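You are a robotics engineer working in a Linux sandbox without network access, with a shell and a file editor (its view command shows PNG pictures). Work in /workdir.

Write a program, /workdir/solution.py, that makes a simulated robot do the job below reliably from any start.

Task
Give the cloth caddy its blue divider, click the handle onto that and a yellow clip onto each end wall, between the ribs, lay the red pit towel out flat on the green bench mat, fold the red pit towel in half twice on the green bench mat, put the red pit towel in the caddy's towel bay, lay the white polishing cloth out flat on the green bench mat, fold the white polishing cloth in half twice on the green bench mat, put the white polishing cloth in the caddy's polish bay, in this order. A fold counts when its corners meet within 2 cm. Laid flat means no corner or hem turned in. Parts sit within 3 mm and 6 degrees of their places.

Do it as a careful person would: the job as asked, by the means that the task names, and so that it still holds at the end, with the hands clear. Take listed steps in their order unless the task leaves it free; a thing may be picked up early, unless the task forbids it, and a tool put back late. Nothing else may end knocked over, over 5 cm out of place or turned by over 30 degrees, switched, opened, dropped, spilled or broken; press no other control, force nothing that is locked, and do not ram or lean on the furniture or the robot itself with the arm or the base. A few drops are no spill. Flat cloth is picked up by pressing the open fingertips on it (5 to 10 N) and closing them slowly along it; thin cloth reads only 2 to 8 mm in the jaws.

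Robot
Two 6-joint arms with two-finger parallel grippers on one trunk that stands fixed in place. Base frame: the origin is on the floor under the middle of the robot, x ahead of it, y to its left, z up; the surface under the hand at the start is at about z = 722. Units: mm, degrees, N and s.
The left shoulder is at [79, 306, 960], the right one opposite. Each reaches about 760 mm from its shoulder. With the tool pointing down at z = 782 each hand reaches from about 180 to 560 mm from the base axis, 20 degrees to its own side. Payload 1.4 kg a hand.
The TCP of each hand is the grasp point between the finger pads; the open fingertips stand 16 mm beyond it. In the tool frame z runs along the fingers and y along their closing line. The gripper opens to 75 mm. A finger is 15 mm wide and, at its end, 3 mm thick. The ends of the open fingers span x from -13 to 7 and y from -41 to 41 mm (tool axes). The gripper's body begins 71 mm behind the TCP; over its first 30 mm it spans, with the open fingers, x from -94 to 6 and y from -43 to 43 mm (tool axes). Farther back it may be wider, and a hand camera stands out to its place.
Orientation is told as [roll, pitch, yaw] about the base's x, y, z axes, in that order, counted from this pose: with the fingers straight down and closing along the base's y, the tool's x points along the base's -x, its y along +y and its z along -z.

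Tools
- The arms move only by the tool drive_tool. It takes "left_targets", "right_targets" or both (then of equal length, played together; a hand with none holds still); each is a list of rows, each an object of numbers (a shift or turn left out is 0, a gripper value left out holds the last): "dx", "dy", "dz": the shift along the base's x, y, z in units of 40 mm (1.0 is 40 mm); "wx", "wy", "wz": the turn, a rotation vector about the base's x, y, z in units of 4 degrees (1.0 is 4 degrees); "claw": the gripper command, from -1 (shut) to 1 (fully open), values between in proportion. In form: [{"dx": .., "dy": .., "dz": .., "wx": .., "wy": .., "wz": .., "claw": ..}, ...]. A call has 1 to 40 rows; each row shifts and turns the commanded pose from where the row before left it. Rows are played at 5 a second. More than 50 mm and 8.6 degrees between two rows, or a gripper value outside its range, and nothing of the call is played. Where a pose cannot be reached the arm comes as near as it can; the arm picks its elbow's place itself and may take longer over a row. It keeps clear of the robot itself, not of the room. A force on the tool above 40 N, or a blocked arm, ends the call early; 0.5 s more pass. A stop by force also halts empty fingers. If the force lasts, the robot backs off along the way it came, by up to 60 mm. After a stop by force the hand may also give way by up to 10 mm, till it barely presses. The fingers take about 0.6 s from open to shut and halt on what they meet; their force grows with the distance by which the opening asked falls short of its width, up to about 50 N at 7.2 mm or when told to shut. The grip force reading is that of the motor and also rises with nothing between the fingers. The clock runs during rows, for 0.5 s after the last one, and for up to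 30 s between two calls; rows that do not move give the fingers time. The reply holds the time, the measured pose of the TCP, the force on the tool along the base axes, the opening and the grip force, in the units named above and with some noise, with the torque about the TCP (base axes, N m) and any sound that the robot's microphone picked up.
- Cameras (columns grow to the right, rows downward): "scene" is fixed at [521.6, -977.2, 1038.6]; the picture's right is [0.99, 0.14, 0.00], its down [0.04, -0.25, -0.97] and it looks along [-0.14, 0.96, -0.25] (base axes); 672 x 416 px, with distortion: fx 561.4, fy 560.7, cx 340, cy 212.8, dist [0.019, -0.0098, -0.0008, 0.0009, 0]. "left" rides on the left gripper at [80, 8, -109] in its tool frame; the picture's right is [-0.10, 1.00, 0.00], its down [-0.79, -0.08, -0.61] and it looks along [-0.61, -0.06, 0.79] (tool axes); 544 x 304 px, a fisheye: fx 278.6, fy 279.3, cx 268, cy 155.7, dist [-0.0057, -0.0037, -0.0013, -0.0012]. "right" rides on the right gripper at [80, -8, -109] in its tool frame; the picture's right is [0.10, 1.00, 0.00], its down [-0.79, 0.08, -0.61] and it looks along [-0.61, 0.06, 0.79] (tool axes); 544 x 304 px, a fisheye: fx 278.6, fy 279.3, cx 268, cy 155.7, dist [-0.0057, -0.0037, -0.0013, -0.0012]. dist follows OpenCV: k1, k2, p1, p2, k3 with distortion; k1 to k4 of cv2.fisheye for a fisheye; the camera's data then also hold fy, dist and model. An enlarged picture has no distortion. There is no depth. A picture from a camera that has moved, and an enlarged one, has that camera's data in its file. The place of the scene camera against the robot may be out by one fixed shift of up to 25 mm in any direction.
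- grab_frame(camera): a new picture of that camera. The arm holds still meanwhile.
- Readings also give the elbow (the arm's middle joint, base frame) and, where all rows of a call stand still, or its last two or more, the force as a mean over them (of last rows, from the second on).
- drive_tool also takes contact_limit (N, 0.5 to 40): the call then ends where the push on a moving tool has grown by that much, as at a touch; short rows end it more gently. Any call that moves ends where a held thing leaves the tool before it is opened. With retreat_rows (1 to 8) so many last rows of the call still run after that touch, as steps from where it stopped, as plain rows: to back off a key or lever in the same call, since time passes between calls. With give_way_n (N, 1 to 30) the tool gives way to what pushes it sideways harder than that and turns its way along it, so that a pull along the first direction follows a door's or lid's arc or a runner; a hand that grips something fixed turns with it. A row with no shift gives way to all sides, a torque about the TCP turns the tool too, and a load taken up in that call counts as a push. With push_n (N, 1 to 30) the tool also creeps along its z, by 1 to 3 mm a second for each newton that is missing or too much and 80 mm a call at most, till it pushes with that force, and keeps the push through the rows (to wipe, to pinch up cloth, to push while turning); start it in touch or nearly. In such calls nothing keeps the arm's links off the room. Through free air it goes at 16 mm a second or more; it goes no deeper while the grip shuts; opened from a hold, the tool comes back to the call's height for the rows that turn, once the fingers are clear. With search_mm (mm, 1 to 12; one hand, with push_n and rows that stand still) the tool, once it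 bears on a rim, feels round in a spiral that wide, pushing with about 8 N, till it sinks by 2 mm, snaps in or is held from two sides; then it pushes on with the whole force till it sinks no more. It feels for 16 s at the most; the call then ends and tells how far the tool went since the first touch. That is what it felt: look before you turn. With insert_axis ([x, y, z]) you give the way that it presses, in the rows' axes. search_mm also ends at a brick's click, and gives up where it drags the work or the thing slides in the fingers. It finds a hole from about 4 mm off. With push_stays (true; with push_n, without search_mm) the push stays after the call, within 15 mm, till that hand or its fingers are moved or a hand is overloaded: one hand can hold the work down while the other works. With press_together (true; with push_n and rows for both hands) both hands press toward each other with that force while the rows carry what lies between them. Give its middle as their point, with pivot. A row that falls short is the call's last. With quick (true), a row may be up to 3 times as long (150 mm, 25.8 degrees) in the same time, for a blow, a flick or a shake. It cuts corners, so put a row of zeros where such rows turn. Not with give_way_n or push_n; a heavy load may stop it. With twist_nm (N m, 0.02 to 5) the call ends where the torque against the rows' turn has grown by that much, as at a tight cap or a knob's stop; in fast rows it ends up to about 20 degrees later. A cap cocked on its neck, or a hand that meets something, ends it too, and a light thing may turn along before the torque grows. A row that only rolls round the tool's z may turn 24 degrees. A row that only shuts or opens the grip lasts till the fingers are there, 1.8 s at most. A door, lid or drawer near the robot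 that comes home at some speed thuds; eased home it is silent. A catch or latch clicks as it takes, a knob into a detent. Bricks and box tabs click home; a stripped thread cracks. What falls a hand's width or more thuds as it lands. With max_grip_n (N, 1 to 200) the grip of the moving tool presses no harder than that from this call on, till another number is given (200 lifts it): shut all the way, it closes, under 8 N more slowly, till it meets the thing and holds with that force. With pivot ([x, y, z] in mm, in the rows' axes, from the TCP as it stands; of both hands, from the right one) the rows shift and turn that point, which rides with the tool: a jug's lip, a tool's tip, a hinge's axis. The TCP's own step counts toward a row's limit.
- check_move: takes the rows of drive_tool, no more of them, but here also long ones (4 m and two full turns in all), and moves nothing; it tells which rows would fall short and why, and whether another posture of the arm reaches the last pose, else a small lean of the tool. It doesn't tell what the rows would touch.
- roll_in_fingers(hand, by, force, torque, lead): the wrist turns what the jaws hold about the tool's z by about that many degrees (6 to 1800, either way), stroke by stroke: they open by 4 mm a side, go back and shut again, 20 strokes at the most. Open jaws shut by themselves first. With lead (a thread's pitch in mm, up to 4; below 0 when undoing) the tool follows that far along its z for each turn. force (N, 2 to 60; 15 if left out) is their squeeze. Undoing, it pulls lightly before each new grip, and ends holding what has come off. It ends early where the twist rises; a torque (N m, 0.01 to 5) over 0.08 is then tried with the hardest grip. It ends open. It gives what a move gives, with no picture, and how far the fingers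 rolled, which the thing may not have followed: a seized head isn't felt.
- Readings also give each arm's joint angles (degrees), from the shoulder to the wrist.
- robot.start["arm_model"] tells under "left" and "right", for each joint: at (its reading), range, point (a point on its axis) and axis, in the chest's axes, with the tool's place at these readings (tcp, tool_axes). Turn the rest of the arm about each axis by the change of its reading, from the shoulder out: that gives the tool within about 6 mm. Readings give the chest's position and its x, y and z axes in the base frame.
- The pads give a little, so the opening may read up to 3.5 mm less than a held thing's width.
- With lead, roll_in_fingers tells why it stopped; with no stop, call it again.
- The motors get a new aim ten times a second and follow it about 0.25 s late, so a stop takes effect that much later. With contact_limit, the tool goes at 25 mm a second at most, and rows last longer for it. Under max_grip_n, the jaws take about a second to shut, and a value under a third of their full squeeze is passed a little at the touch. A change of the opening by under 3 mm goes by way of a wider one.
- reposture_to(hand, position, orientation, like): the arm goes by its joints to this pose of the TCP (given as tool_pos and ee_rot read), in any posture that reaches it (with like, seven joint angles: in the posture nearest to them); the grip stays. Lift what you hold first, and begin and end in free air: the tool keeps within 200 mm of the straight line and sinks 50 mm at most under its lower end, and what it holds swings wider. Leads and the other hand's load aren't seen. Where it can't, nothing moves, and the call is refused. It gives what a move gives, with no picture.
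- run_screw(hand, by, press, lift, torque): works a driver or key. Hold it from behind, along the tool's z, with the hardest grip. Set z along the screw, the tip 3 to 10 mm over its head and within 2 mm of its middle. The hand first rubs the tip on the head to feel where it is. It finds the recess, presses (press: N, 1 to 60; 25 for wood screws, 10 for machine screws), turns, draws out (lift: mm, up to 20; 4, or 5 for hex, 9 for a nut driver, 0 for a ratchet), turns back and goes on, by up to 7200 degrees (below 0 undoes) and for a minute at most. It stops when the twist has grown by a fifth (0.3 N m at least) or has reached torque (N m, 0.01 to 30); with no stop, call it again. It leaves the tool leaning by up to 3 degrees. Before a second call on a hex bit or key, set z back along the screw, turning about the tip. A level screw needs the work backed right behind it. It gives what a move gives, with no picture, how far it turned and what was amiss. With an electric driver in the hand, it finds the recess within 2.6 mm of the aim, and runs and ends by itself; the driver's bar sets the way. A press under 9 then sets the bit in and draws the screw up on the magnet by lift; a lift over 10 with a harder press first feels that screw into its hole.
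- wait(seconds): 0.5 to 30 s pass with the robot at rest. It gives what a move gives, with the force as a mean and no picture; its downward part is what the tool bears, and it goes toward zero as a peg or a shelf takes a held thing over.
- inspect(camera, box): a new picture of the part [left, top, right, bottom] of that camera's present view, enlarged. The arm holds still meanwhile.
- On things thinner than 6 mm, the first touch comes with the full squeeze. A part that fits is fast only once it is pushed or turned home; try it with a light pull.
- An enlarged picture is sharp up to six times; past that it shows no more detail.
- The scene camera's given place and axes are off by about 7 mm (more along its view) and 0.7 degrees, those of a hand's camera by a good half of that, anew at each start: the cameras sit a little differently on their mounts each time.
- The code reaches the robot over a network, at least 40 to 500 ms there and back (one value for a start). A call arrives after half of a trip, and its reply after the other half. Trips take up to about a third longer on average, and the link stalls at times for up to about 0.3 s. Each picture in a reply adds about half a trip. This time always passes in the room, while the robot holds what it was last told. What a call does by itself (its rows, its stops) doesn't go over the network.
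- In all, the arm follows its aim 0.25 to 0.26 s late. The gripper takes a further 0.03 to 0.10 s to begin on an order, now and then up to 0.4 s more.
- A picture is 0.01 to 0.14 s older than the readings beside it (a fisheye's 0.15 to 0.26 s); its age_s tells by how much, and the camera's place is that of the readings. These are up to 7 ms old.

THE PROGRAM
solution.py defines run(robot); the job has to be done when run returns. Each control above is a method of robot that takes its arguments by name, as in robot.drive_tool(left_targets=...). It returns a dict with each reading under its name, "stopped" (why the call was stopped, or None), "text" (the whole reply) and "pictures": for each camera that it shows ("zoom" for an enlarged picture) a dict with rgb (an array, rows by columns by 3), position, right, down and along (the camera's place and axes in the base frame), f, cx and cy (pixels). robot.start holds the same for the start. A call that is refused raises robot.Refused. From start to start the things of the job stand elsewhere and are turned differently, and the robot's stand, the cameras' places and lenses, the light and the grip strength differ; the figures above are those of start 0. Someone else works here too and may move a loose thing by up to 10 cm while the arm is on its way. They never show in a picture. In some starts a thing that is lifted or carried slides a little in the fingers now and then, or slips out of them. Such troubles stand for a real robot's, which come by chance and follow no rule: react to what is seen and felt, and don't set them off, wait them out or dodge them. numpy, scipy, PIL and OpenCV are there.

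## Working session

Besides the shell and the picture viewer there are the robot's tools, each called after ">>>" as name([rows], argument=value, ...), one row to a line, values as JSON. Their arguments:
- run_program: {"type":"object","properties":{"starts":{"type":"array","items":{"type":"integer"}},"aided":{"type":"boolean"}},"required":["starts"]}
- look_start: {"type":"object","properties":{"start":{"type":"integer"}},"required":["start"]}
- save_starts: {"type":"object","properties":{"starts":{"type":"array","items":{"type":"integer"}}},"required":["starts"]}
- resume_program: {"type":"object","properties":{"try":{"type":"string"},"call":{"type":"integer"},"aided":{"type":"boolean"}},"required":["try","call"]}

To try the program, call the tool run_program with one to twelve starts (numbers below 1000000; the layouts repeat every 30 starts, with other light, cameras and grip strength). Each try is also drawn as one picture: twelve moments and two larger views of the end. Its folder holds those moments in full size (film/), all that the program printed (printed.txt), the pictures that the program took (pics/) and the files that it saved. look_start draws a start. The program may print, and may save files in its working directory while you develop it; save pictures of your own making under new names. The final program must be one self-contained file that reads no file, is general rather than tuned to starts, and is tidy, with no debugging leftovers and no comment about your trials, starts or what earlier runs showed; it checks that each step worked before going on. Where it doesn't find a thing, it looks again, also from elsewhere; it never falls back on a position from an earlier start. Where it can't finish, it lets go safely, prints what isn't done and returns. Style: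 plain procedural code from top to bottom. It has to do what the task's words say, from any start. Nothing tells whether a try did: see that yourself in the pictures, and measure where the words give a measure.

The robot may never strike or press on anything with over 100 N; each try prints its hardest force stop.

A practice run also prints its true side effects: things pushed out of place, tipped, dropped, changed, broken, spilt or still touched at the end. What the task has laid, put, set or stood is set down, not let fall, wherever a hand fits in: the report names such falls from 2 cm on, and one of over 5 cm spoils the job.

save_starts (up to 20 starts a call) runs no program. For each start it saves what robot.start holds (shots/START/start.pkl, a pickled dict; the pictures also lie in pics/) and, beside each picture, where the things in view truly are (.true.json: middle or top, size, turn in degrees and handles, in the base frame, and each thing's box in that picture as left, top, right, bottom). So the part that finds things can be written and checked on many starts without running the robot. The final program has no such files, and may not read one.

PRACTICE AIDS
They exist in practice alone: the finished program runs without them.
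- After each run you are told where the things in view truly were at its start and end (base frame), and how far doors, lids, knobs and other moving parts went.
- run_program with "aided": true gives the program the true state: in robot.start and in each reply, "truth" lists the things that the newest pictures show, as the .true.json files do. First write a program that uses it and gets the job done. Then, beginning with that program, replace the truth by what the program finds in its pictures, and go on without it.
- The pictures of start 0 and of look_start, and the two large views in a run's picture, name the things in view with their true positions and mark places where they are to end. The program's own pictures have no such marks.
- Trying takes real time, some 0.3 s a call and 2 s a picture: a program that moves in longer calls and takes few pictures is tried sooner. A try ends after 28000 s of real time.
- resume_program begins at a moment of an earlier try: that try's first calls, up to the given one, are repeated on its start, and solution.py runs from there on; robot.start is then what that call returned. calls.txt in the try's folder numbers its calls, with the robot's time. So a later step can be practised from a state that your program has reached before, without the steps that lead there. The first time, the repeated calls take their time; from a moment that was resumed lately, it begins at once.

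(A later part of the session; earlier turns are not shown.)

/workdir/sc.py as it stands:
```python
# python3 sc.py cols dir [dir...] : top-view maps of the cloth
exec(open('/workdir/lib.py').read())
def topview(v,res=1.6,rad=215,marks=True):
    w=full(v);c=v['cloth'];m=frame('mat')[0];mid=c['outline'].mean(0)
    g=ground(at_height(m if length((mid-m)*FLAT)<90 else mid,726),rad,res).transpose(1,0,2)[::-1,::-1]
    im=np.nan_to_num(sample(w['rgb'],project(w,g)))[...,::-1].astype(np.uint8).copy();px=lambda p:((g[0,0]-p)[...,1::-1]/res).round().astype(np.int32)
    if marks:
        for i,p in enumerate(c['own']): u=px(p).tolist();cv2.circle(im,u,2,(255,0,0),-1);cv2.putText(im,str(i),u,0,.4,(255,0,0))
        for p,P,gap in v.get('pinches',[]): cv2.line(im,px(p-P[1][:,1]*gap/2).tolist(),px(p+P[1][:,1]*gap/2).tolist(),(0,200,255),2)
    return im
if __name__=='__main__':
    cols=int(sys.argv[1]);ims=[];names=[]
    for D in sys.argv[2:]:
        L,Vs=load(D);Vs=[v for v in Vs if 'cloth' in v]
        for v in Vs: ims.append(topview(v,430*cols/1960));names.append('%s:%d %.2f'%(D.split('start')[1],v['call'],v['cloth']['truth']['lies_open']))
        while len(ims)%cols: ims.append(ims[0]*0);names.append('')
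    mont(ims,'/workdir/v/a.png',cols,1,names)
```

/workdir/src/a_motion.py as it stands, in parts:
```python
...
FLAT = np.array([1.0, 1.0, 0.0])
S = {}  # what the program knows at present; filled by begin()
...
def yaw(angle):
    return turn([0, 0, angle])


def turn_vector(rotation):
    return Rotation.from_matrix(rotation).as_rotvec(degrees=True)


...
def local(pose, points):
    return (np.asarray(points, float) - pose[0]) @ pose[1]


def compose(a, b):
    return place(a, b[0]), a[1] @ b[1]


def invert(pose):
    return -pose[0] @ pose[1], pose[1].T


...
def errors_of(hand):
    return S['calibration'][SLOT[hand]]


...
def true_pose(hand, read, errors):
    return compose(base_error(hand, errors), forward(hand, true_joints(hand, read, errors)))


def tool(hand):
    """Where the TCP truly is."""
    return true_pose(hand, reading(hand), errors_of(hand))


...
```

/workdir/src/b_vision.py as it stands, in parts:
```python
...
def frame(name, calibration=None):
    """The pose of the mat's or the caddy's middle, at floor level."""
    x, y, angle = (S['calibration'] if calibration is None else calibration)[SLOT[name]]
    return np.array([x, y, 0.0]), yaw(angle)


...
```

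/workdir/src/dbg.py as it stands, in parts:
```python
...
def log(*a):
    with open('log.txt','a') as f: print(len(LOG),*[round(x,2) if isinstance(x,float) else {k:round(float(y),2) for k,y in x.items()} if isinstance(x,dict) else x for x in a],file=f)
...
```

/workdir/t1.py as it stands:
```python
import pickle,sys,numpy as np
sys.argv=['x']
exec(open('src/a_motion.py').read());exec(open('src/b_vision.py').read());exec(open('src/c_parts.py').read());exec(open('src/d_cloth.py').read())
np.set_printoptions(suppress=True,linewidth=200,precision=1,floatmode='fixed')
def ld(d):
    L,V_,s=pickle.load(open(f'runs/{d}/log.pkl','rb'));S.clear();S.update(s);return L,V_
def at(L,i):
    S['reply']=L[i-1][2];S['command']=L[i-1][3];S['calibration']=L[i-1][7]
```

View /workdir/v/a.png

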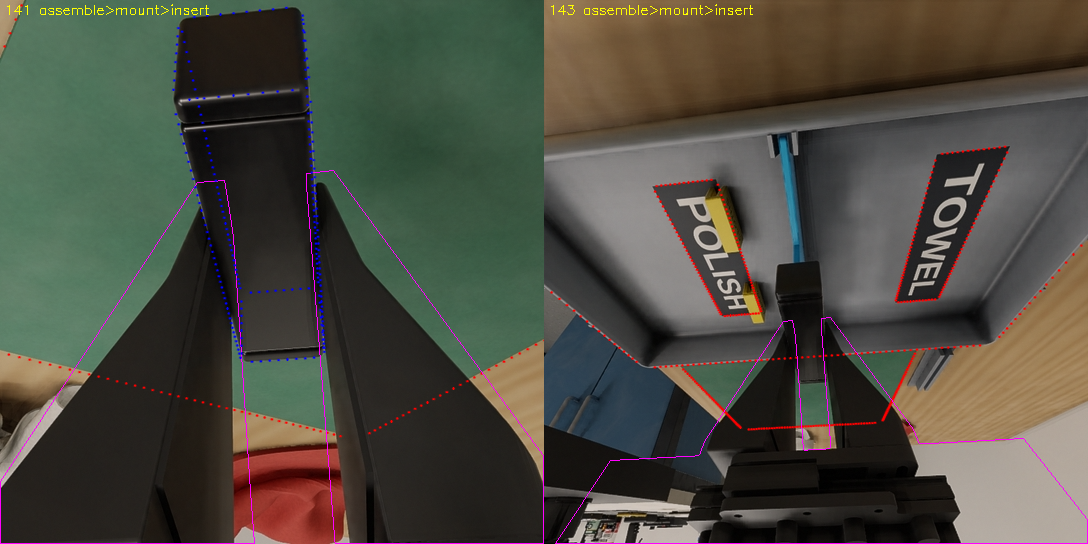

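```bash
cd /workdir; cat > t2.py <<'E'
exec(open('t1.py').read())
for d,calls,nm in(('009_start29',[141,143,144,145,146,147,148,153,155,156,157,158,159],'carrying handle'),('009_start10',[81,83,84,85,86,87,88],'carrying handle')):
  L,VW=ld(d);print(d)
  for i in calls:
    at(L,i);v=[v for v in VW if v['call']==i]
    T={t['name']:t for t in L[i-1][2].get('truth',[])}
    if 'cloth caddy' in T: C=T['cloth caddy']
    if v:
        v=v[0];S['calibration']=v['cal'];p=true_pose('left',v['read'],errors_of('left'))
        if v.get('parts'): g=compose(invert(v['tool']),v['parts'][-1][1]);print('grip',g[0],turn_vector(g[1]))
        print('   view',local(frame('caddy'),compose(v['tool'],g)[0]))
    else: p=tool('left')
    tr=local((np.array(C['centre'])*FLAT,yaw(C['yaw']+90)),T[nm]['centre']) if nm in T else None
    fe=local(frame('caddy'),compose(p,g)[0])
    print(i,L[i-1][0],'felt',fe,'true',tr,'diff',tr-fe if tr is not None else '',' abs',T[nm]['centre']-compose(p,g)[0] if nm in T else '', C['centre'],C['yaw'],S['calibration'][45:])
E
python3 t2.py
```

```text
009_start29
grip [ 1.0 -0.6 12.3] [   0.3 -163.7   -0.1]
   view [-133.8 -151.1  830.4]
141 inspect felt [-133.8 -151.1  830.4] true [-136.0 -151.0  833.0] diff [-2.2  0.1  2.6]  abs [-3.2 -3.1  2.6] [510.0, 43.0, 744.0] -90.0 [511.1  46.1  -0.0]
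   view [  3.2   7.5 815.6]
143 inspect felt [  3.4   7.4 815.6] true [  4.0  10.0 817.0] diff [0.6 2.6 1.4]  abs [-0.6 -0.7  1.4] [510.0, 43.0, 744.0] -90.0 [511.2  46.3  -0.0]
144 drive_tool felt [  1.6   5.0 804.4] true [  4.0   9.0 805.0] diff [2.4 4.0 0.6]  abs [1.2 0.7 0.6] [510.0, 43.0, 744.0] -90.0 [511.2  46.3  -0.0]
145 drive_tool felt [  2.5   0.5 803.0] true [  6.0   5.0 803.0] diff [ 3.5  4.5 -0.0]  abs [ 2.3  1.2 -0.0] [510.0, 43.0, 744.0] -90.0 [511.2  46.3  -0.0]
146 drive_tool felt [  2.8  -0.3 803.2] true [  6.0   4.0 804.0] diff [3.2 4.3 0.8]  abs [2.1 1.0 0.8] [510.0, 43.0, 744.0] -90.0 [511.2  46.3  -0.0]
147 drive_tool felt [  0.6  -0.4 797.3] true [  4.0   4.0 799.0] diff [3.4 4.4 1.7]  abs [2.2 1.1 1.7] [510.0, 43.0, 744.0] -90.0 [511.2  46.3  -0.0]
148 drive_tool felt [  1.4  -0.0 797.2] true [  4.0   4.0 798.0] diff [2.6 4.0 0.8]  abs [1.4 0.7 0.8] [510.0, 43.0, 744.0] -90.0 [511.2  46.3  -0.0]
grip [ 1.1 -0.6 12.3] [   0.4 -163.7   -0.2]
   view [-133.7 -155.2  829.0]
153 inspect felt [-133.7 -155.2  829.0] true [-135.0 -154.0  831.0] diff [-1.3  1.2  2.0]  abs [-2.4 -2.1  2.0] [510.0, 43.0, 744.0] -90.0 [511.2  46.3  -0.0]
   view [  2.0   9.7 810.8]
155 inspect felt [  1.9   9.8 810.4] true [  2.0  12.0 812.0] diff [0.1 2.2 1.6]  abs [-0.8 -1.5  1.6] [510.0, 43.0, 744.0] -90.0 [510.9  46.7   0.0]
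156 drive_tool felt [  2.3   6.7 804.9] true [  5.0  10.0 806.0] diff [2.7 3.3 1.1]  abs [ 1.8 -0.4  1.1] [510.0, 43.0, 744.0] -90.0 [510.9  46.7   0.0]
157 drive_tool felt [  1.6   0.6 804.4] true [  4.0   5.0 805.0] diff [2.4 4.4 0.6]  abs [1.5 0.7 0.6] [510.0, 43.0, 744.0] -90.0 [510.9  46.7   0.0]
158 drive_tool felt [  2.3  -1.2 802.8] true [  5.0   3.0 803.0] diff [2.7 4.2 0.2]  abs [1.8 0.5 0.2] [510.0, 43.0, 744.0] -90.0 [510.9  46.7   0.0]
159 drive_tool felt [  1.6  -2.2 797.6] true [  4.0   2.0 799.0] diff [2.4 4.2 1.4]  abs [1.4 0.5 1.4] [510.0, 43.0, 744.0] -90.0 [510.9  46.7   0.0]
009_start10
grip [-0.6 -1.4 13.4] [  -0.0 -172.0   -1.3]
   view [-124.4 -157.6  823.1]
81 inspect felt [-124.4 -157.6  823.1] true [-125.0 -155.0  826.0] diff [-0.6  2.6  2.9]  abs [1.9 3.0 2.9] [460.0, 43.0, 744.0] -90.0 [458.1  42.1  -0.2]
   view [  4.2   5.6 812.3]
83 inspect felt [  3.9   5.7 812.4] true [  6.0   8.0 815.0] diff [2.1 2.3 2.6]  abs [4.8 1.9 2.6] [460.0, 43.0, 744.0] -90.0 [457.2  43.3  -0.1]
84 drive_tool felt [  5.6   4.0 804.3] true [  6.0   7.0 807.0] diff [0.4 3.0 2.7]  abs [3.2 2.6 2.7] [460.0, 43.0, 744.0] -90.0 [457.2  43.3  -0.1]
85 drive_tool felt [  3.4   0.2 803.9] true [  4.0   4.0 807.0] diff [0.6 3.8 3.1]  abs [3.3 3.5 3.1] [460.0, 43.0, 744.0] -90.0 [457.2  43.3  -0.1]
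86 drive_tool felt [  2.6  -1.2 803.9] true [  4.0   2.0 806.0] diff [1.4 3.2 2.1]  abs [4.2 2.9 2.1] [460.0, 43.0, 744.0] -90.0 [457.2  43.3  -0.1]
87 drive_tool felt [ -1.1   0.2 795.1] true [  0.0   4.0 797.0] diff [1.1 3.8 1.9]  abs [3.9 3.5 1.9] [460.0, 43.0, 744.0] -90.0 [457.2  43.3  -0.1]
88 drive_tool felt [ -0.7  -1.5 794.8] true [  1.0   4.0 797.0] diff [1.7 5.5 2.2]  abs [4.5 5.1 2.2] [460.0, 43.0, 744.0] -90.0 [457.2  43.3  -0.1]
```

```bash
cd /workdir; cat > cl.sh <<'E'
#!/bin/bash
# compact cloth log
grep -v "locate\|fingertips\| lifted \|hardest press" runs/$1/log.txt | sed -e 's/ hand out of reach, approached as far as the arm can: row [0-9]* (/ OOR /g; s/the arm would meet the //g; s/lay_flat>//; s/, /,/g' | cut -c1-${2:-150}
E
chmod +x cl.sh; ./cl.sh 009_start2 | head -50; echo; ./cl.sh 009_start18 | head -60;  python3 sc.py 7 runs/009_start2 runs/009_start3 runs/009_start25 runs/009_start18
```

```text
30 SHAPE 0.55 True stray 13.74 [184.1 141.3 228.3 238.5]
30   true open 0.54 top 769.0 own [[111,-187,1],[92,-277,5],[296,-262,1],[275,-93,3]] d [92,204,170,189,199,259]
30 tips [(1,0.88),(-1,0.79),(-1,0.58),(3,0.59),(-1,0.1)]
30 choice 0 -inf 0 49.9
32 shut right open 7.6 tilt 10 off [0.3 6.9 6.2] F [0.4,0.5,14.4]
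35 hang 186 true [ 30.0 102.0 200.0 175.0]
37 TEXT see_cloth ['right OOR row 8: other arm; short by 17.0 mm and 3.0 degrees)']
38 SHAPE 0.5 True stray inf [303.4 217.6 171.5 155.6]
38   true open 0.47 top 775.0 own [[34,8,24],[3,-94,6],[-97,6,6],[-38,150,9]] d [108,141,155,159,132,247]
38 tips [(3,0.94),(2,0.92),(1,0.92),(-1,0.4),(-1,0.02)]
38 choice 1 5.68 0.86 76.4
40 shut left open 5.3 tilt 10 off [-19.6   1.1   3.7] F [-9.0,3.2,12.4]
40 shut right open 4.8 tilt 0 off [-11.2   1.8   6.7] F [-6.1,0.0,13.2]
42 stretch 249.9 252.53 4.9 4.7
43 stretch 277.9 276.46 4.9 4.7
44 stretch 285.0 286.34 4.9 4.7
44 spread 283.34 19.19 body 1.22 hem False sure 0.86
45 hanging open 0.35 top 1044.0 own [[-94,12,248],[-38,-143,295],[-37,-12,134],[-31,160,279]] d [171,207,225,163,129,303]
48 SHAPE 0.5 True stray inf [236.8 248.4 236.8 248.4]
48   true open 0.48 top 776.0 own [[125,37,3],[67,-121,19],[-97,-8,21],[84,155,9]] d [169,199,243,125,227,276]
48 tips [(-1,0.96),(3,0.97),(2,0.68),(-1,0.21),(0,0.02),(1,0.01)]
48 choice 2 6.81 0.65 105.7
49 TEXT spread>pinch_up ['left OOR row 8: other arm; short by 5.0 mm and 1.0 degrees)']
50 TEXT spread>pinch_up ['stopped in row 13 (left hand): the arm was blocked (arm near the other arm); the commanded pose is now the measured one']
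50 shut left open 40.0 tilt 31 off [-9.6 16.3 61.0] F [4.1,-1.8,0.8]
50 shut right open 39.8 tilt 0 off [-17.8  13.8   9.1] F [0.5,0.4,0.0]
51 TEXT spread>pinch_up ['stopped in row 3 (left hand): the arm was blocked (arm near the other arm); the commanded pose is now the measured one']
52 TEXT spread>pinch_up ['left OOR row 1: other arm; short by 25.0 mm and 3.0 degrees)']
52 shut left open 17.1 tilt 31 off [-10.1  15.9  60.8] F [0.2,1.0,-0.1]
53 TEXT spread>pinch_up ['left OOR row 3: other arm; short by 21.0 mm and 1.0 degrees)']
54 TEXT spread>pinch_up>drop_cloth ['left OOR row 5: other arm; short by 14.0 mm and 1.0 degrees)']
56 SHAPE 0.5 True stray inf [233.3 249.3 233.3 249.3]
56   true open 0.48 top 774.0 own [[125,38,3],[58,-121,24],[-102,-6,4],[84,156,8]] d [173,198,246,125,231,278]
56 tips [(2,0.98),(-1,0.97),(3,1.0),(-1,0.45),(1,0.02),(0,0.02),(-1,0.0)]
56 choice 3 7.63 0.97 122.1
58 shut left open 7.1 tilt 25 off [ 0.6 10.6  7.7] F [-5.4,5.7,8.0]
58 shut right open 5.2 tilt 0 off [-11.0   6.0   8.2] F [-6.1,1.0,8.2]
60 stretch 221.41 218.66 6.8 5.1
61 stretch 249.41 222.33 6.8 5.1
61 spread 219.33 48.6 body 1.4 hem True sure 0.97
62 hanging open 0.15 top 1057.0 own [[-70,151,136],[-28,-96,103],[-26,-106,303],[-31,120,307]] d [252,200,226,178,309,297]
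65 TEXT see_cloth ['left OOR row 8: other arm; short by 3.0 mm and 4.0 degrees)','right OOR row 8: other arm; short by 11.0 mm and 4.0 degrees)','stop
67 TEXT see_cloth ['right OOR row 3: other arm; short by 8.0 mm and 3.0 degrees)']
70 SHAPE 0.88 True stray 30.22 [220.1 216.5 262.1 266.1]
70   true open 0.88 top 750.0 own [[77,143,3],[117,-109,3],[-138,-112,5],[-118,136,3]] d [255,255,248,195,333,339]
70 tips [(1,0.97),(2,0.94),(0,0.7),(-1,0.31),(3,0.17)]
70 choice 4 7.56 0.91 155.6
71 TEXT spread>pinch_up ['right OOR row 10: other arm; short by 12.0 mm and 1.0 degrees)']
72 TEXT spread>pinch_up ["left OOR row 4: robot's body; short by 5.0 mm and 0.0 degrees)"]
72 shut left open 40.1 tilt 45 off [-6.2 34.3 94.7] F [-0.2,1.2,2.2]

30 SHAPE 0.49 True stray 20.17 [193.1 122.4 210.6 224.8]
30   true open 0.48 top 777.0 own [[165,-236,1],[130,-327,3],[332,-321,2],[303,-157,2]] d [97,202,166,159,187,242]
30 tips [(1,0.25),(-1,0.45),(3,0.47),(-1,0.12),(0,0.03),(-1,0.01),(-1,0.0)]
30 choice 0 -inf 0 48.2
32 shut right open 6.4 tilt 36 off [ 8.0 14.6  4.1] F [7.1,2.2,6.8]
35 hang 306 true [173.0 312.0 226.0   4.0]
42 SHAPE 0.55 False stray 53.23 [ 89.5 195.5 415.5 253.0]
42   true open 0.54 top 754.0 own [[39,66,3],[-135,-25,4],[19,-29,3],[198,-33,1]] d [196,154,179,187,97,333]
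42 tips [(1,0.48),(-1,0.18),(-1,0.15),(-1,0.01)]
42 choice 1 1.32 0.0 82.1
43 TEXT spread>pinch_up ['left OOR row 16: other arm; short by 21.0 mm and 1.0 degrees)','right OOR row 16: other arm; short by 23.0 mm and 6.0 degree
44 TEXT spread>pinch_up ["left OOR row 12: robot's body; short by 5.0 mm and 0.0 degrees)"]
44 shut left open 40.2 tilt 18 off [-8.5 -5.7 58.4] F [-0.1,1.7,2.2]
44 shut right open 39.4 tilt 0 off [12.1  2.4 64.4] F [-0.5,0.6,2.0]
46 TEXT spread>pinch_up ["left OOR row 1: robot's body; short by 20.0 mm and 1.0 degrees)"]
46 shut left open 16.8 tilt 18 off [-6.7 -8.1 57.3] F [-0.8,-0.7,2.3]
46 shut right open 16.7 tilt 0 off [ 6.9  0.9 42.6] F [0.8,0.9,1.1]
47 TEXT spread>pinch_up ['left OOR row 4: other arm; short by 4.0 mm and 0.0 degrees)']
48 TEXT spread>pinch_up>drop_cloth ['left OOR row 5: other arm; short by 21.0 mm and 1.0 degrees)']
49 TEXT see_cloth ['left OOR row 3: other arm; short by 5.0 mm and 3.0 degrees)']
50 SHAPE 0.28 True stray inf [162.5 180.9 162.5 180.9]
50   true open 0.54 top 754.0 own [[39,67,3],[-135,-24,4],[19,-28,3],[198,-32,1]] d [196,154,179,187,97,333]
50 tips [(-1,0.29),(-1,1.0),(3,0.46),(-1,0.01)]
50 choice 2 1.99 0.0 99.3
51 TEXT spread>pinch_up ['left OOR row 1: other arm; short by 31.0 mm and 1.0 degrees)']
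52 TEXT spread>pinch_up ['right OOR row 1: other arm; short by 14.0 mm and 1.0 degrees)']
52 shut left open 40.1 tilt 36 off [-164.0  -41.6   92.6] F [3.9,-8.0,-0.9]
52 shut right open 40.3 tilt 0 off [ 17.4 -10.8 122.6] F [2.4,0.1,-1.1]
53 TEXT spread>pinch_up ['left OOR row 3: other arm; short by 18.0 mm and 1.0 degrees)']
54 shut left open 6.6 tilt 36 off [-1.5  9.7  4.7] F [-1.2,6.5,8.6]
54 shut right open 8.1 tilt 0 off [-14.7   8.2   8.8] F [6.2,-0.1,4.1]
56 stretch 111.45 96.8 4.4 7.8
56 spread 93.8 70.99 body -1.31 hem False sure 0.0
57 hanging open 0.18 top 1081.0 own [[-17,47,299],[-73,88,97],[18,-105,163],[17,-45,330]] d [213,223,177,102,206,282]
58 TEXT spread>drop_cloth ['left OOR row 3: other arm; short by 27.0 mm and 3.0 degrees)']
60 SHAPE 0.15 True stray inf [148.7 105.9 148.7 105.9]
60   true open 0.43 top 775.0 own [[-54,141,4],[-123,77,3],[-54,-139,3],[47,-46,7]] d [94,226,137,212,280,209]
60 tips [(-1,0.98),(-1,0.8),(3,0.93),(-1,0.6),(-1,0.39),(-1,0.12)]
60 choice 3 1.91 0.0 121.5
62 shut left open 40.4 tilt 52 off [-172.3   90.9  214.9] F [2.4,-3.3,-3.7]
62 shut right open 39.7 tilt 18 off [ 47.5 122.2 256.2] F [1.3,0.1,2.4]
64 shut left open 34.9 tilt 52 off [-157.1   65.2  156.3] F [-0.6,-5.4,-5.0]
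64 shut right open 35.1 tilt 18 off [ 52.8 107.0 195.3] F [0.6,-0.2,-3.0]
70 SHAPE 0.42 True stray 18.56 [ 84.3 279.2 145.1 224.2]
70   true open 0.43 top 775.0 own [[-54,141,4],[-123,77,3],[-54,-139,3],[47,-46,7]] d [94,226,137,212,280,209]
70 tips [(0,0.9),(3,0.9),(-1,0.41),(-1,0.29),(2,0.03),(-1,0.05),(-1,0.01)]
70 choice 4 6.44 0.3 139.6
72 shut left open 3.1 tilt 25 off [ 7.6 16.4  7.7] F [3.2,-0.2,4.6]
72 shut right open 0.3 tilt 0 off [-4.0 -0.3  9.8] F [3.7,2.5,1.0]
74 shut right open 6.0 tilt 0 off [-11.4  -8.1   8.3] F [4.3,3.3,-0.2]
76 stretch 233.4 237.28 3.0 4.5
77 stretch 261.4 243.03 3.0 4.5
77 spread 240.03 -0.17 body -1.72 hem True sure 0.3
78 hanging open 0.1 top 1066.0 own [[-17,130,316],[-22,122,107],[-43,-131,120],[-22,-120,314]] d [209,254,195,250,327,318]
89 the red pit towel was not found
99 EXC 2,in lay_flat
    shape = see_cloth(cloth,on_mat(70,-250) if attempt == 0 else None)
  File "solution.py",line 1269,in see_cloth
    raise RuntimeError(f"the {cloth['name']} was not found")
RuntimeError: the red pit towel was not found
```

View /workdir/v/a.png

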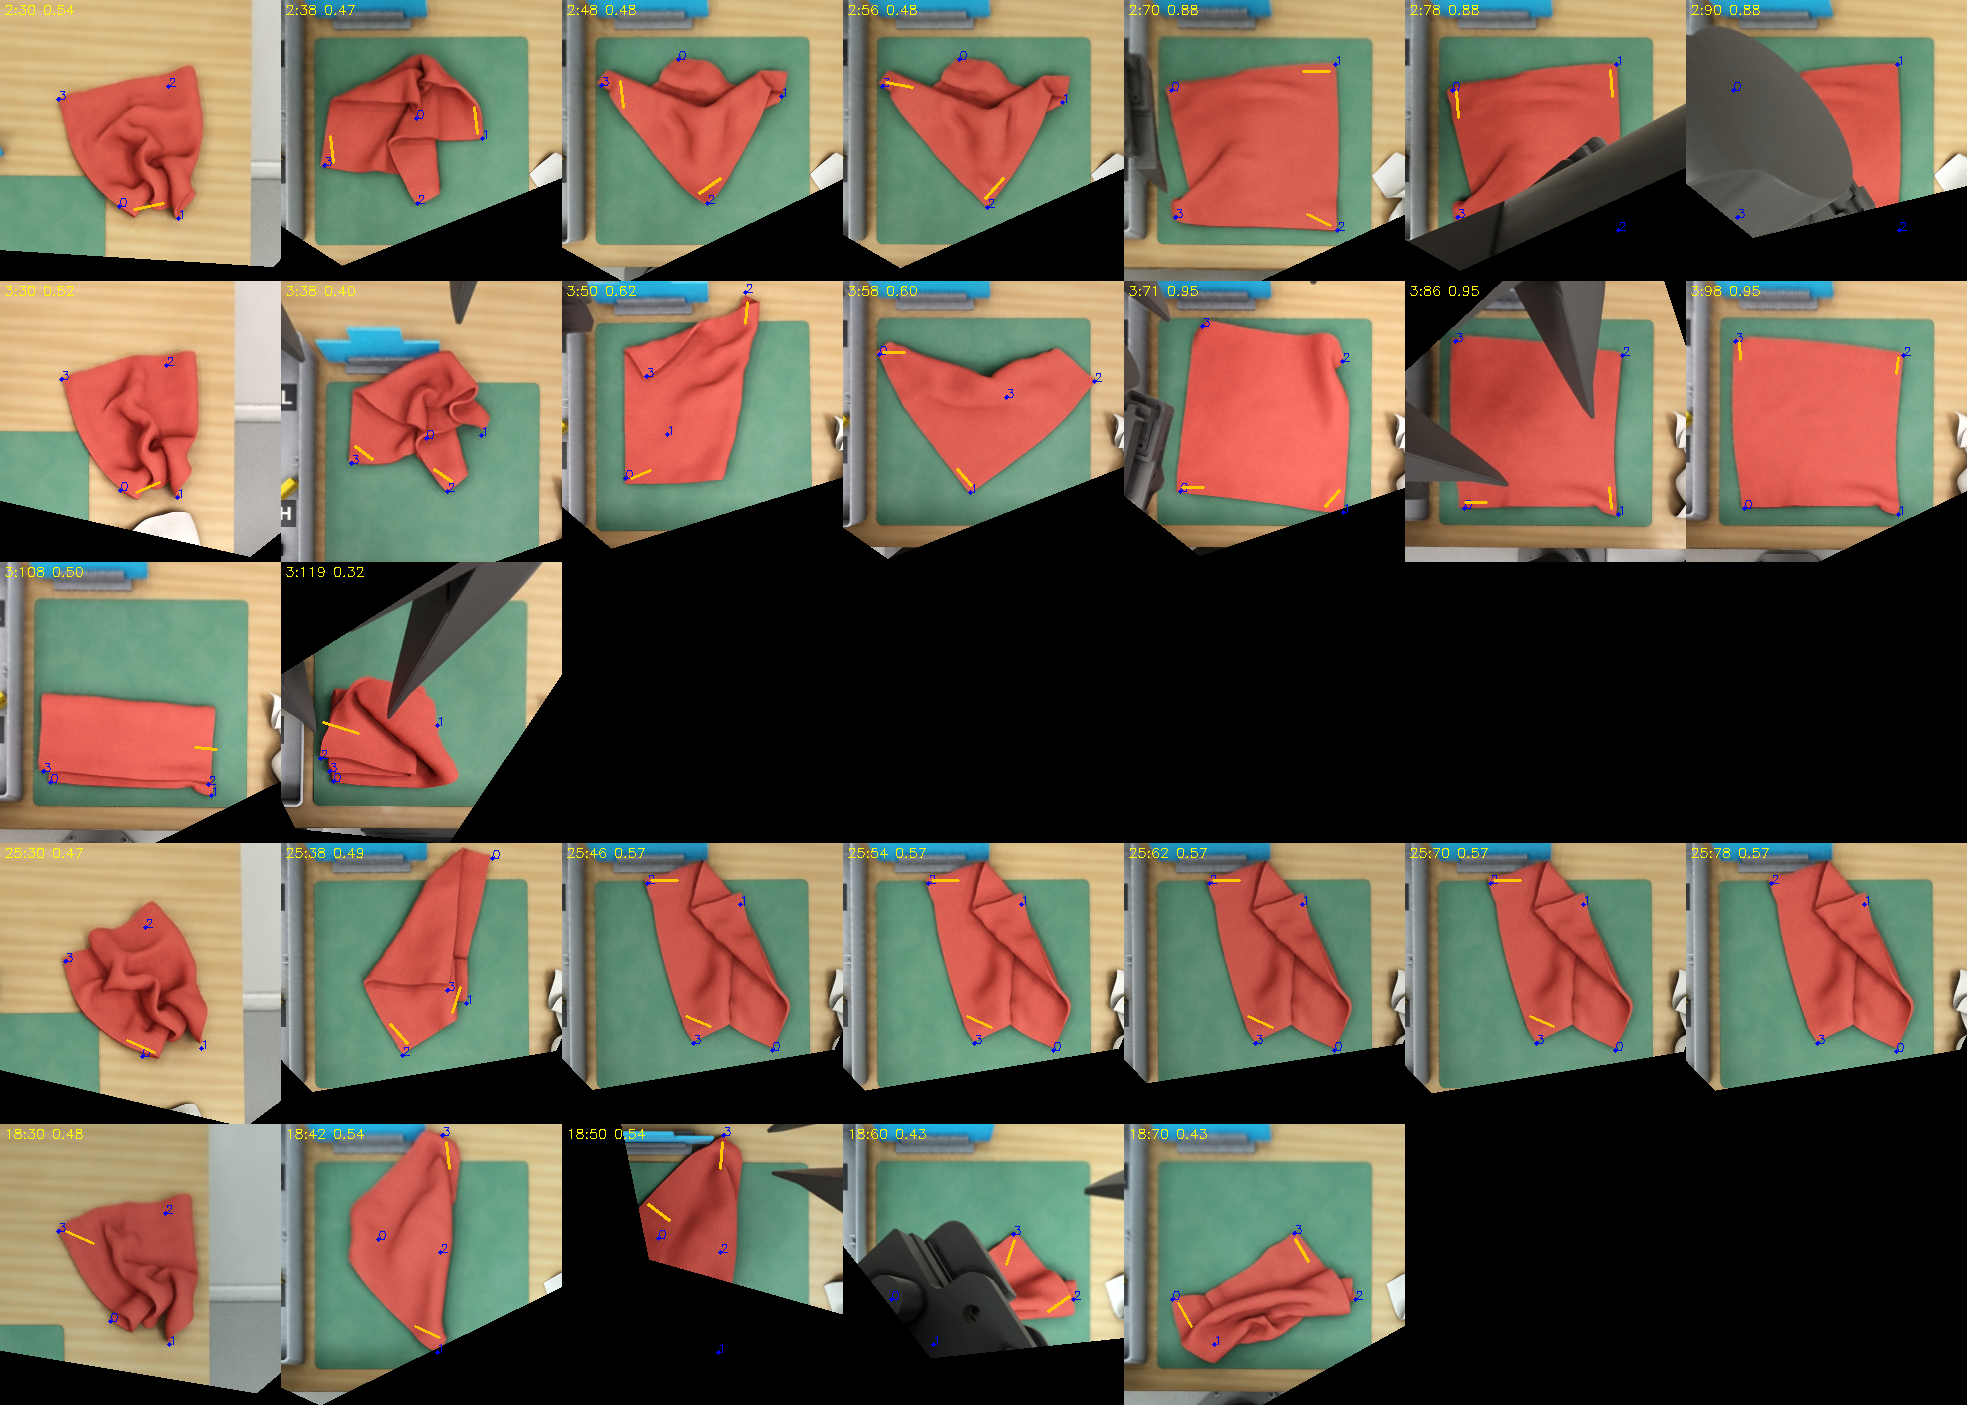

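```bash
cd /workdir; for s in 6 24; do echo == $s; ./cl.sh 009_start$s 135| grep -v "stretch\|tips\|  true" | head -70; done;  python3 sc.py 7 runs/009_start6 runs/009_start24 runs/009_start4 runs/009_start5
```

```text
== 6
30 SHAPE 0.27 True stray inf [178.4 159.2 178.4 159.2]
30 choice 0 -inf 0 49.9
32 shut right open 4.2 tilt 0 off [-3.5 -0.7  6.7] F [-3.4,3.7,14.4]
35 hang 304 true [ 18.0 217.0 304.0 220.0]
38 SHAPE 0.49 True stray 43.22 [289.8 207.6 206.2 119.5]
38 choice 1 3.12 0.34 80.5
40 shut left open 2.1 tilt 41 off [0.1 1.2 6.2] F [-3.6,5.8,12.4]
40 shut right open 3.1 tilt 41 off [ 5.7 11.8  6.9] F [2.2,3.1,8.9]
43 spread 238.86 34.88 body -0.84 hem False sure 0.34
44 hanging open 0.2 top 1053.0 own [[-55,-108,260],[10,-59,189],[-24,142,329],[-39,-14,168]] d [108,247,224,132,261,69]
47 SHAPE 0.47 True stray inf [246.7 197.1 246.7 197.1]
47 choice 2 5.4 0.25 110.2
49 shut left open 5.4 tilt 49 off [14.5  7.3  6.0] F [4.0,0.4,8.9]
49 shut right open 5.7 tilt 0 off [-9.4  8.7  5.4] F [-6.0,2.4,13.6]
52 spread 206.76 48.34 body 0.92 hem True sure 0.25
53 hanging open 0.12 top 1047.0 own [[-2,-101,91],[-62,118,98],[-43,111,302],[-31,-101,289]] d [227,205,212,200,301,292]
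57 SHAPE 0.85 True stray 15.45 [215.7 213.9 236.4 251.4]
57 choice 3 5.83 0.18 141.5
59 shut left open 0.0 tilt 0 off [-7.0  5.7  5.3] F [-6.5,5.3,11.5]
59 shut right open 3.5 tilt 0 off [-10.6  -1.9   5.8] F [-4.8,0.0,17.9]
61 shut left open 0.6 tilt 0 off [ 9.8 -4.9  4.2] F [-4.9,5.8,14.6]
65 spread 250.96 48.09 body 1.14 hem False sure 0.18
66 hanging open 0.11 top 1041.0 own [[-18,-104,115],[-48,127,136],[-50,118,262],[-31,-109,280]] d [233,126,228,165,268,276]
69 SHAPE 0.82 True stray 5.37 [190.4 249.9 203.8 262.1]
69 choice 4 7.3 0.74 178.4
71 shut left open 1.9 tilt 18 off [-11.9  -3.8   5.0] F [-7.4,4.3,11.2]
71 shut right open 2.4 tilt 0 off [-8.4 -0.3  5.4] F [-4.9,-2.4,14.1]
73 spread 226.65 19.83 body 1.52 hem True sure 0.74
74 hanging open 0.08 top 1040.0 own [[-35,-118,291],[-38,122,273],[-13,122,101],[-18,-119,108]] d [240,173,241,183,306,292]
78 SHAPE 0.91 True stray 6.25 [217.1 256.0 216.9 257.7]
78 choice 5 6.43 0.5 208.1
80 shut left open 5.8 tilt 45 off [11.7 13.7  5.1] F [-5.6,7.7,12.2]
80 shut right open 2.4 tilt 0 off [13.2 -2.1  6.2] F [3.8,-0.5,9.3]
82 spread 215.5 38.3 body -1.48 hem True sure 0.5
83 hanging open 0.1 top 1042.0 own [[-21,-125,98],[-30,117,80],[-15,114,293],[-16,-105,305]] d [242,213,219,208,308,316]
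85 the white polishing cloth would not lie flat
91 SHAPE 1.0 True stray 14.5 [259.5 261.4 233.6 251.5]
91 ===== fold 240.9
93 shut left open 1.9 tilt 25 off [-3.6 -1.1  5.2] F [-2.6,3.5,12.9]
93 shut right open 4.5 tilt 0 off [ 3.5 -2.6  5.5] F [-2.5,0.7,14.7]
96 draped open 0.13 top 859.0 own [[-19,-137,34],[-39,109,17],[-29,110,13],[-9,-122,16]] d [247,10,232,25,248,232]
98 TEXT see_cloth ['left OOR row 3: other arm; short by 3.0 mm and 3.0 degrees)']
100 TEXT see_cloth ['right OOR row 1: other arm; short by 3.0 mm and 1.0 degrees)']
102 TEXT see_cloth ['right OOR row 1: other arm; short by 34.0 mm and 7.0 degrees)']
103 SHAPE 0.54 False stray 15.89 [126.7 262.2 126.4 269.8]
104 fold1 open 0.51 top 737.0 own [[20,-133,1],[43,120,1],[39,129,1],[41,-115,13]] d [254,9,244,30,262,235]
105 TEXT second_fold>fold_by_ridge>pinch_up ['right OOR row 1: other arm; short by 8.0 mm and 6.0 degrees)']
106 TEXT second_fold>fold_by_ridge>pinch_up ['right OOR row 1: other arm; short by 10.0 mm and 3.0 degrees)']
106 shut right open 54.9 tilt 0 off [-67.6 -95.9 145.3] F [-1.3,-1.4,-1.3]
107 TEXT second_fold>fold_by_ridge>pinch_up ['right OOR row 3: other arm; short by 10.0 mm and 1.0 degrees)']
108 shut right open 2.7 tilt 0 off [8.2 7.4 5.2] F [2.0,-0.4,13.4]
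111 draped open 0.23 top 880.0 own [[10,-128,1],[38,118,1],[39,3,36],[39,-4,35]] d [247,120,7,131,138,126]
112 TEXT second_fold>fold_by_ridge>drop_cloth ['right OOR row 15: other arm; short by 8.0 mm and 5.0 degrees)']
113 TEXT see_cloth ['left OOR row 1: other arm; short by 5.0 mm and 3.0 degrees)']
115 TEXT see_cloth ['right OOR row 5: other arm; short by 25.0 mm and 4.0 degrees)']
116 SHAPE 0.26 True stray 19.59 [153.0 139.8  57.9 201.3]
117 fold2 open 0.24 top 792.0 own [[10,-125,1],[55,38,13],[33,-57,9],[22,-74,16]] d [169,97,21,54,72,116]
117 stow right 0.0 [-1.0  0.0 -0.0]
118 TEXT stow>change_to ['left OOR row 1: other arm; short by 32.0 mm and 1.0 degrees)']
120 shut right open 7.9 tilt 0 off [0.2 2.6 8.3] F [4.0,3.1,11.4]
123 over bay open 0.12 top 1008.0 own [[57,285,115],[-49,307,219],[1,315,187],[23,294,178]] d [150,59,31,72,96,83]
124 TEXT stow>drop_cloth ['right OOR row 4: other arm; short by 14.0 mm and 1.0 degrees)']
125 TEXT change_to ['right OOR row 6: other arm; short by 22.0 mm and 6.0 degrees)']
126 TEXT  ['left OOR row 1: other arm; short by 25.0 mm and 1.0 degrees)']
128 stowed open 0.2 top 804.0 own [[50,299,3],[-65,316,3],[21,302,5],[36,292,6]] d [116,87,18,15,29,103]
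128 END sim 318.6 real 957.56 cpu 18.59
== 24
30 SHAPE 0.28 True stray 17.83 [154.0 177.5  63.5 153.4]
30 choice 0 -inf 0 46.6
32 shut right open 5.3 tilt 0 off [-1.4 14.4  4.5] F [-6.2,3.9,12.0]
35 hang 318 true [189.0 296.0 139.0  13.0]
38 SHAPE 0.45 True stray 23.16 [362.4 193.0  95.5 175.4]
38 choice 1 4.48 0.8 76.1
40 shut left open 6.2 tilt 31 off [-7.9 -0.2  5.7] F [-6.8,4.5,12.2]
40 shut right open 4.1 tilt 45 off [-2.6 17.1  4.7] F [-7.3,1.3,13.1]
43 spread 221.09 42.38 body -0.95 hem True sure 0.8
44 hanging open 0.21 top 1054.0 own [[-32,32,151],[-26,125,306],[-60,-60,211],[-16,-162,247]] d [180,210,116,217,113,293]
47 SHAPE 0.55 True stray inf [190.9 104.1 193.8 329.6]
47 choice 2 7.03 0.58 106.4
49 shut left open 1.9 tilt 36 off [-1.1 -4.9  5.8] F [1.8,-4.3,10.2]
49 shut right open 6.7 tilt 0 off [-3.5  2.3  4.4] F [-6.3,0.9,10.2]
51 spread 185.11 34.85 body 1.54 hem False sure 0.58
52 hanging open 0.14 top 1045.0 own [[-54,118,309],[8,97,108],[2,-92,117],[-38,-108,313]] d [211,189,200,226,290,293]
55 SHAPE 0.7 True stray 10.68 [221.7 185.2 219.1 213.8]
55 choice 3 2.68 0.03 135.3
57 shut left open 3.8 tilt 18 off [2.1 9.5 4.8] F [-3.9,7.8,11.5]
57 shut right open 1.0 tilt 0 off [ -8.1 -14.3   5.5] F [-5.3,-4.5,13.3]
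60 spread 126.41 75.75 body 1.48 hem False sure 0.03
61 hanging open 0.19 top 1048.0 own [[-38,134,113],[-41,72,294],[-65,-14,255],[-10,-70,49]] d [191,97,220,215,206,284]
64 SHAPE 0.74 True stray 17.39 [223.3 247.5 208.6 192.8]
64 choice 4 6.61 0.33 161.8
66 shut left open 1.6 tilt 0 off [-6.7  9.9  3.8] F [-4.8,6.8,10.7]
66 shut right open 4.8 tilt 0 off [ -1.8 -10.0   5.3] F [-3.8,-3.4,12.9]
69 spread 185.48 76.04 body 1.15 hem True sure 0.33
70 hanging open 0.17 top 1051.0 own [[-25,109,300],[5,101,108],[65,-82,138],[-30,-99,301]] d [194,194,189,208,266,280]
73 TEXT see_cloth ['right OOR row 6: other arm; short by 27.0 mm and 2.0 degrees)']
75 TEXT see_cloth ['right OOR row 1: other arm; short by 25.0 mm and 2.0 degrees)','the left forearm leant on something,up to 8 N']
77 TEXT see_cloth ['the left forearm leant on something,up to 9 N']
78 SHAPE 0.98 True stray 35.35 [266.0 251.0 221.5 255.8]
78 choice 5 7.68 0.81 194.2
80 shut left open 0.0 tilt 52 off [13.6 19.8  4.5] F [-5.2,8.6,14.4]
80 shut right open 1.8 tilt 10 off [-4.3 -7.1  4.7] F [-6.3,-2.1,8.4]
82 TEXT spread>pinch_up ['stopped in row 18 (left hand): the arm was blocked; the commanded pose is now the measured one']
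82 shut left open 3.9 tilt 52 off [5.4 3.2 7.2] F [-0.1,-2.2,0.8]
84 spread 160.73 99.29 body -1.34 hem True sure 0.81
85 hanging open 0.16 top 1030.0 own [[-6,123,78],[-36,89,279],[-22,-90,282],[-23,-112,91]] d [206,179,192,235,295,275]
87 the white polishing cloth would not lie flat
93 SHAPE 0.94 True stray 19.57 [252.4 229.9 251.2 228.0]
93 ===== fold 234.9
95 shut left open 7.5 tilt 31 off [0.5 0.8 3.5] F [-4.0,3.9,15.0]
95 shut right open 5.0 tilt 0 off [-0.4  4.5  3.6] F [-4.8,1.8,16.7]
98 draped open 0.16 top 851.0 own [[10,129,14],[28,128,24],[-16,-108,4],[-26,-102,10]] d [20,240,13,233,238,236]
99 TEXT first_fold>fold_by_ridge>drop_cloth ['left OOR row 15: other arm; short by 10.0 mm and 4.0 degrees)','right OOR row 15: other a
100 TEXT see_cloth ['right OOR row 1: other arm; short by 37.0 mm and 1.0 degrees)']
102 TEXT see_cloth ['right OOR row 5: other arm; short by 4.0 mm and 1.0 degrees)']
104 TEXT see_cloth ['right OOR row 1: other arm; short by 38.0 mm and 7.0 degrees)']
105 SHAPE 0.53 False stray 11.4 [120.2 265.4 143.6 233.9]
106 fold1 open 0.5 top 756.0 own [[37,140,4],[73,130,1],[73,-104,1],[46,-100,1]] d [37,234,27,240,246,231]
107 TEXT second_fold>fold_by_ridge>pinch_up ['right OOR row 1: other arm; short by 11.0 mm and 7.0 degrees)']
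108 TEXT second_fold>fold_by_ridge>pinch_up ['right OOR row 6: other arm; short by 5.0 mm and 2.0 degrees)']
108 shut right open 54.7 tilt 0 off [-24.0 -89.7 143.3] F [-7.2,-4.6,0.3]
109 TEXT second_fold>fold_by_ridge>pinch_up ['right OOR row 3: other arm; short by 7.0 mm and 0.0 degrees)']
110 TEXT second_fold>fold_by_ridge>pinch_up ['right OOR row 1: other arm; short by 19.0 mm and 8.0 degrees)']
110 shut right open 21.8 tilt 0 off [-19.7 -87.2 148.0] F [-5.9,-2.9,-2.8]
111 TEXT second_fold>fold_by_ridge>pinch_up ['right OOR row 3: other arm; short by 20.0 mm and 1.0 degrees)']
112 TEXT second_fold>fold_by_ridge>pinch_up>drop_cloth ['right OOR row 5: other arm; short by 20.0 mm and 1.0 degrees)']
113 TEXT see_cloth ['right OOR row 1: other arm; short by 17.0 mm and 5.0 degrees)']
115 TEXT see_cloth ['right OOR row 1: other arm; short by 24.0 mm and 5.0 degrees)','the left forearm leant on something,up to 9 N']
117 TEXT see_cloth ['right OOR row 1: other arm; short by 40.0 mm and 7.0 degrees)']
118 SHAPE 0.45 False stray inf [148.8 247.4 148.8 247.4]
119 fold2 open 0.5 top 756.0 own [[37,139,4],[73,129,1],[73,-105,1],[46,-101,1]] d [37,234,27,240,246,231]
119 stow right 1.14 [-1.0  0.0 -0.0]
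122 shut right open 3.1 tilt 10 off [-4.0 16.7  5.1] F [5.4,3.7,8.3]
125 over bay open 0.16 top 1076.0 own [[-40,297,202],[-36,342,321],[-13,340,116],[26,244,80]] d [127,206,109,148,99,267]
130 stowed open 0.36 top 789.0 own [[-149,242,15],[-151,350,44],[-48,330,3],[28,243,3]] d [111,112,115,177,134,212]
130 END sim 307.4 real 838.13 cpu 18.76
```

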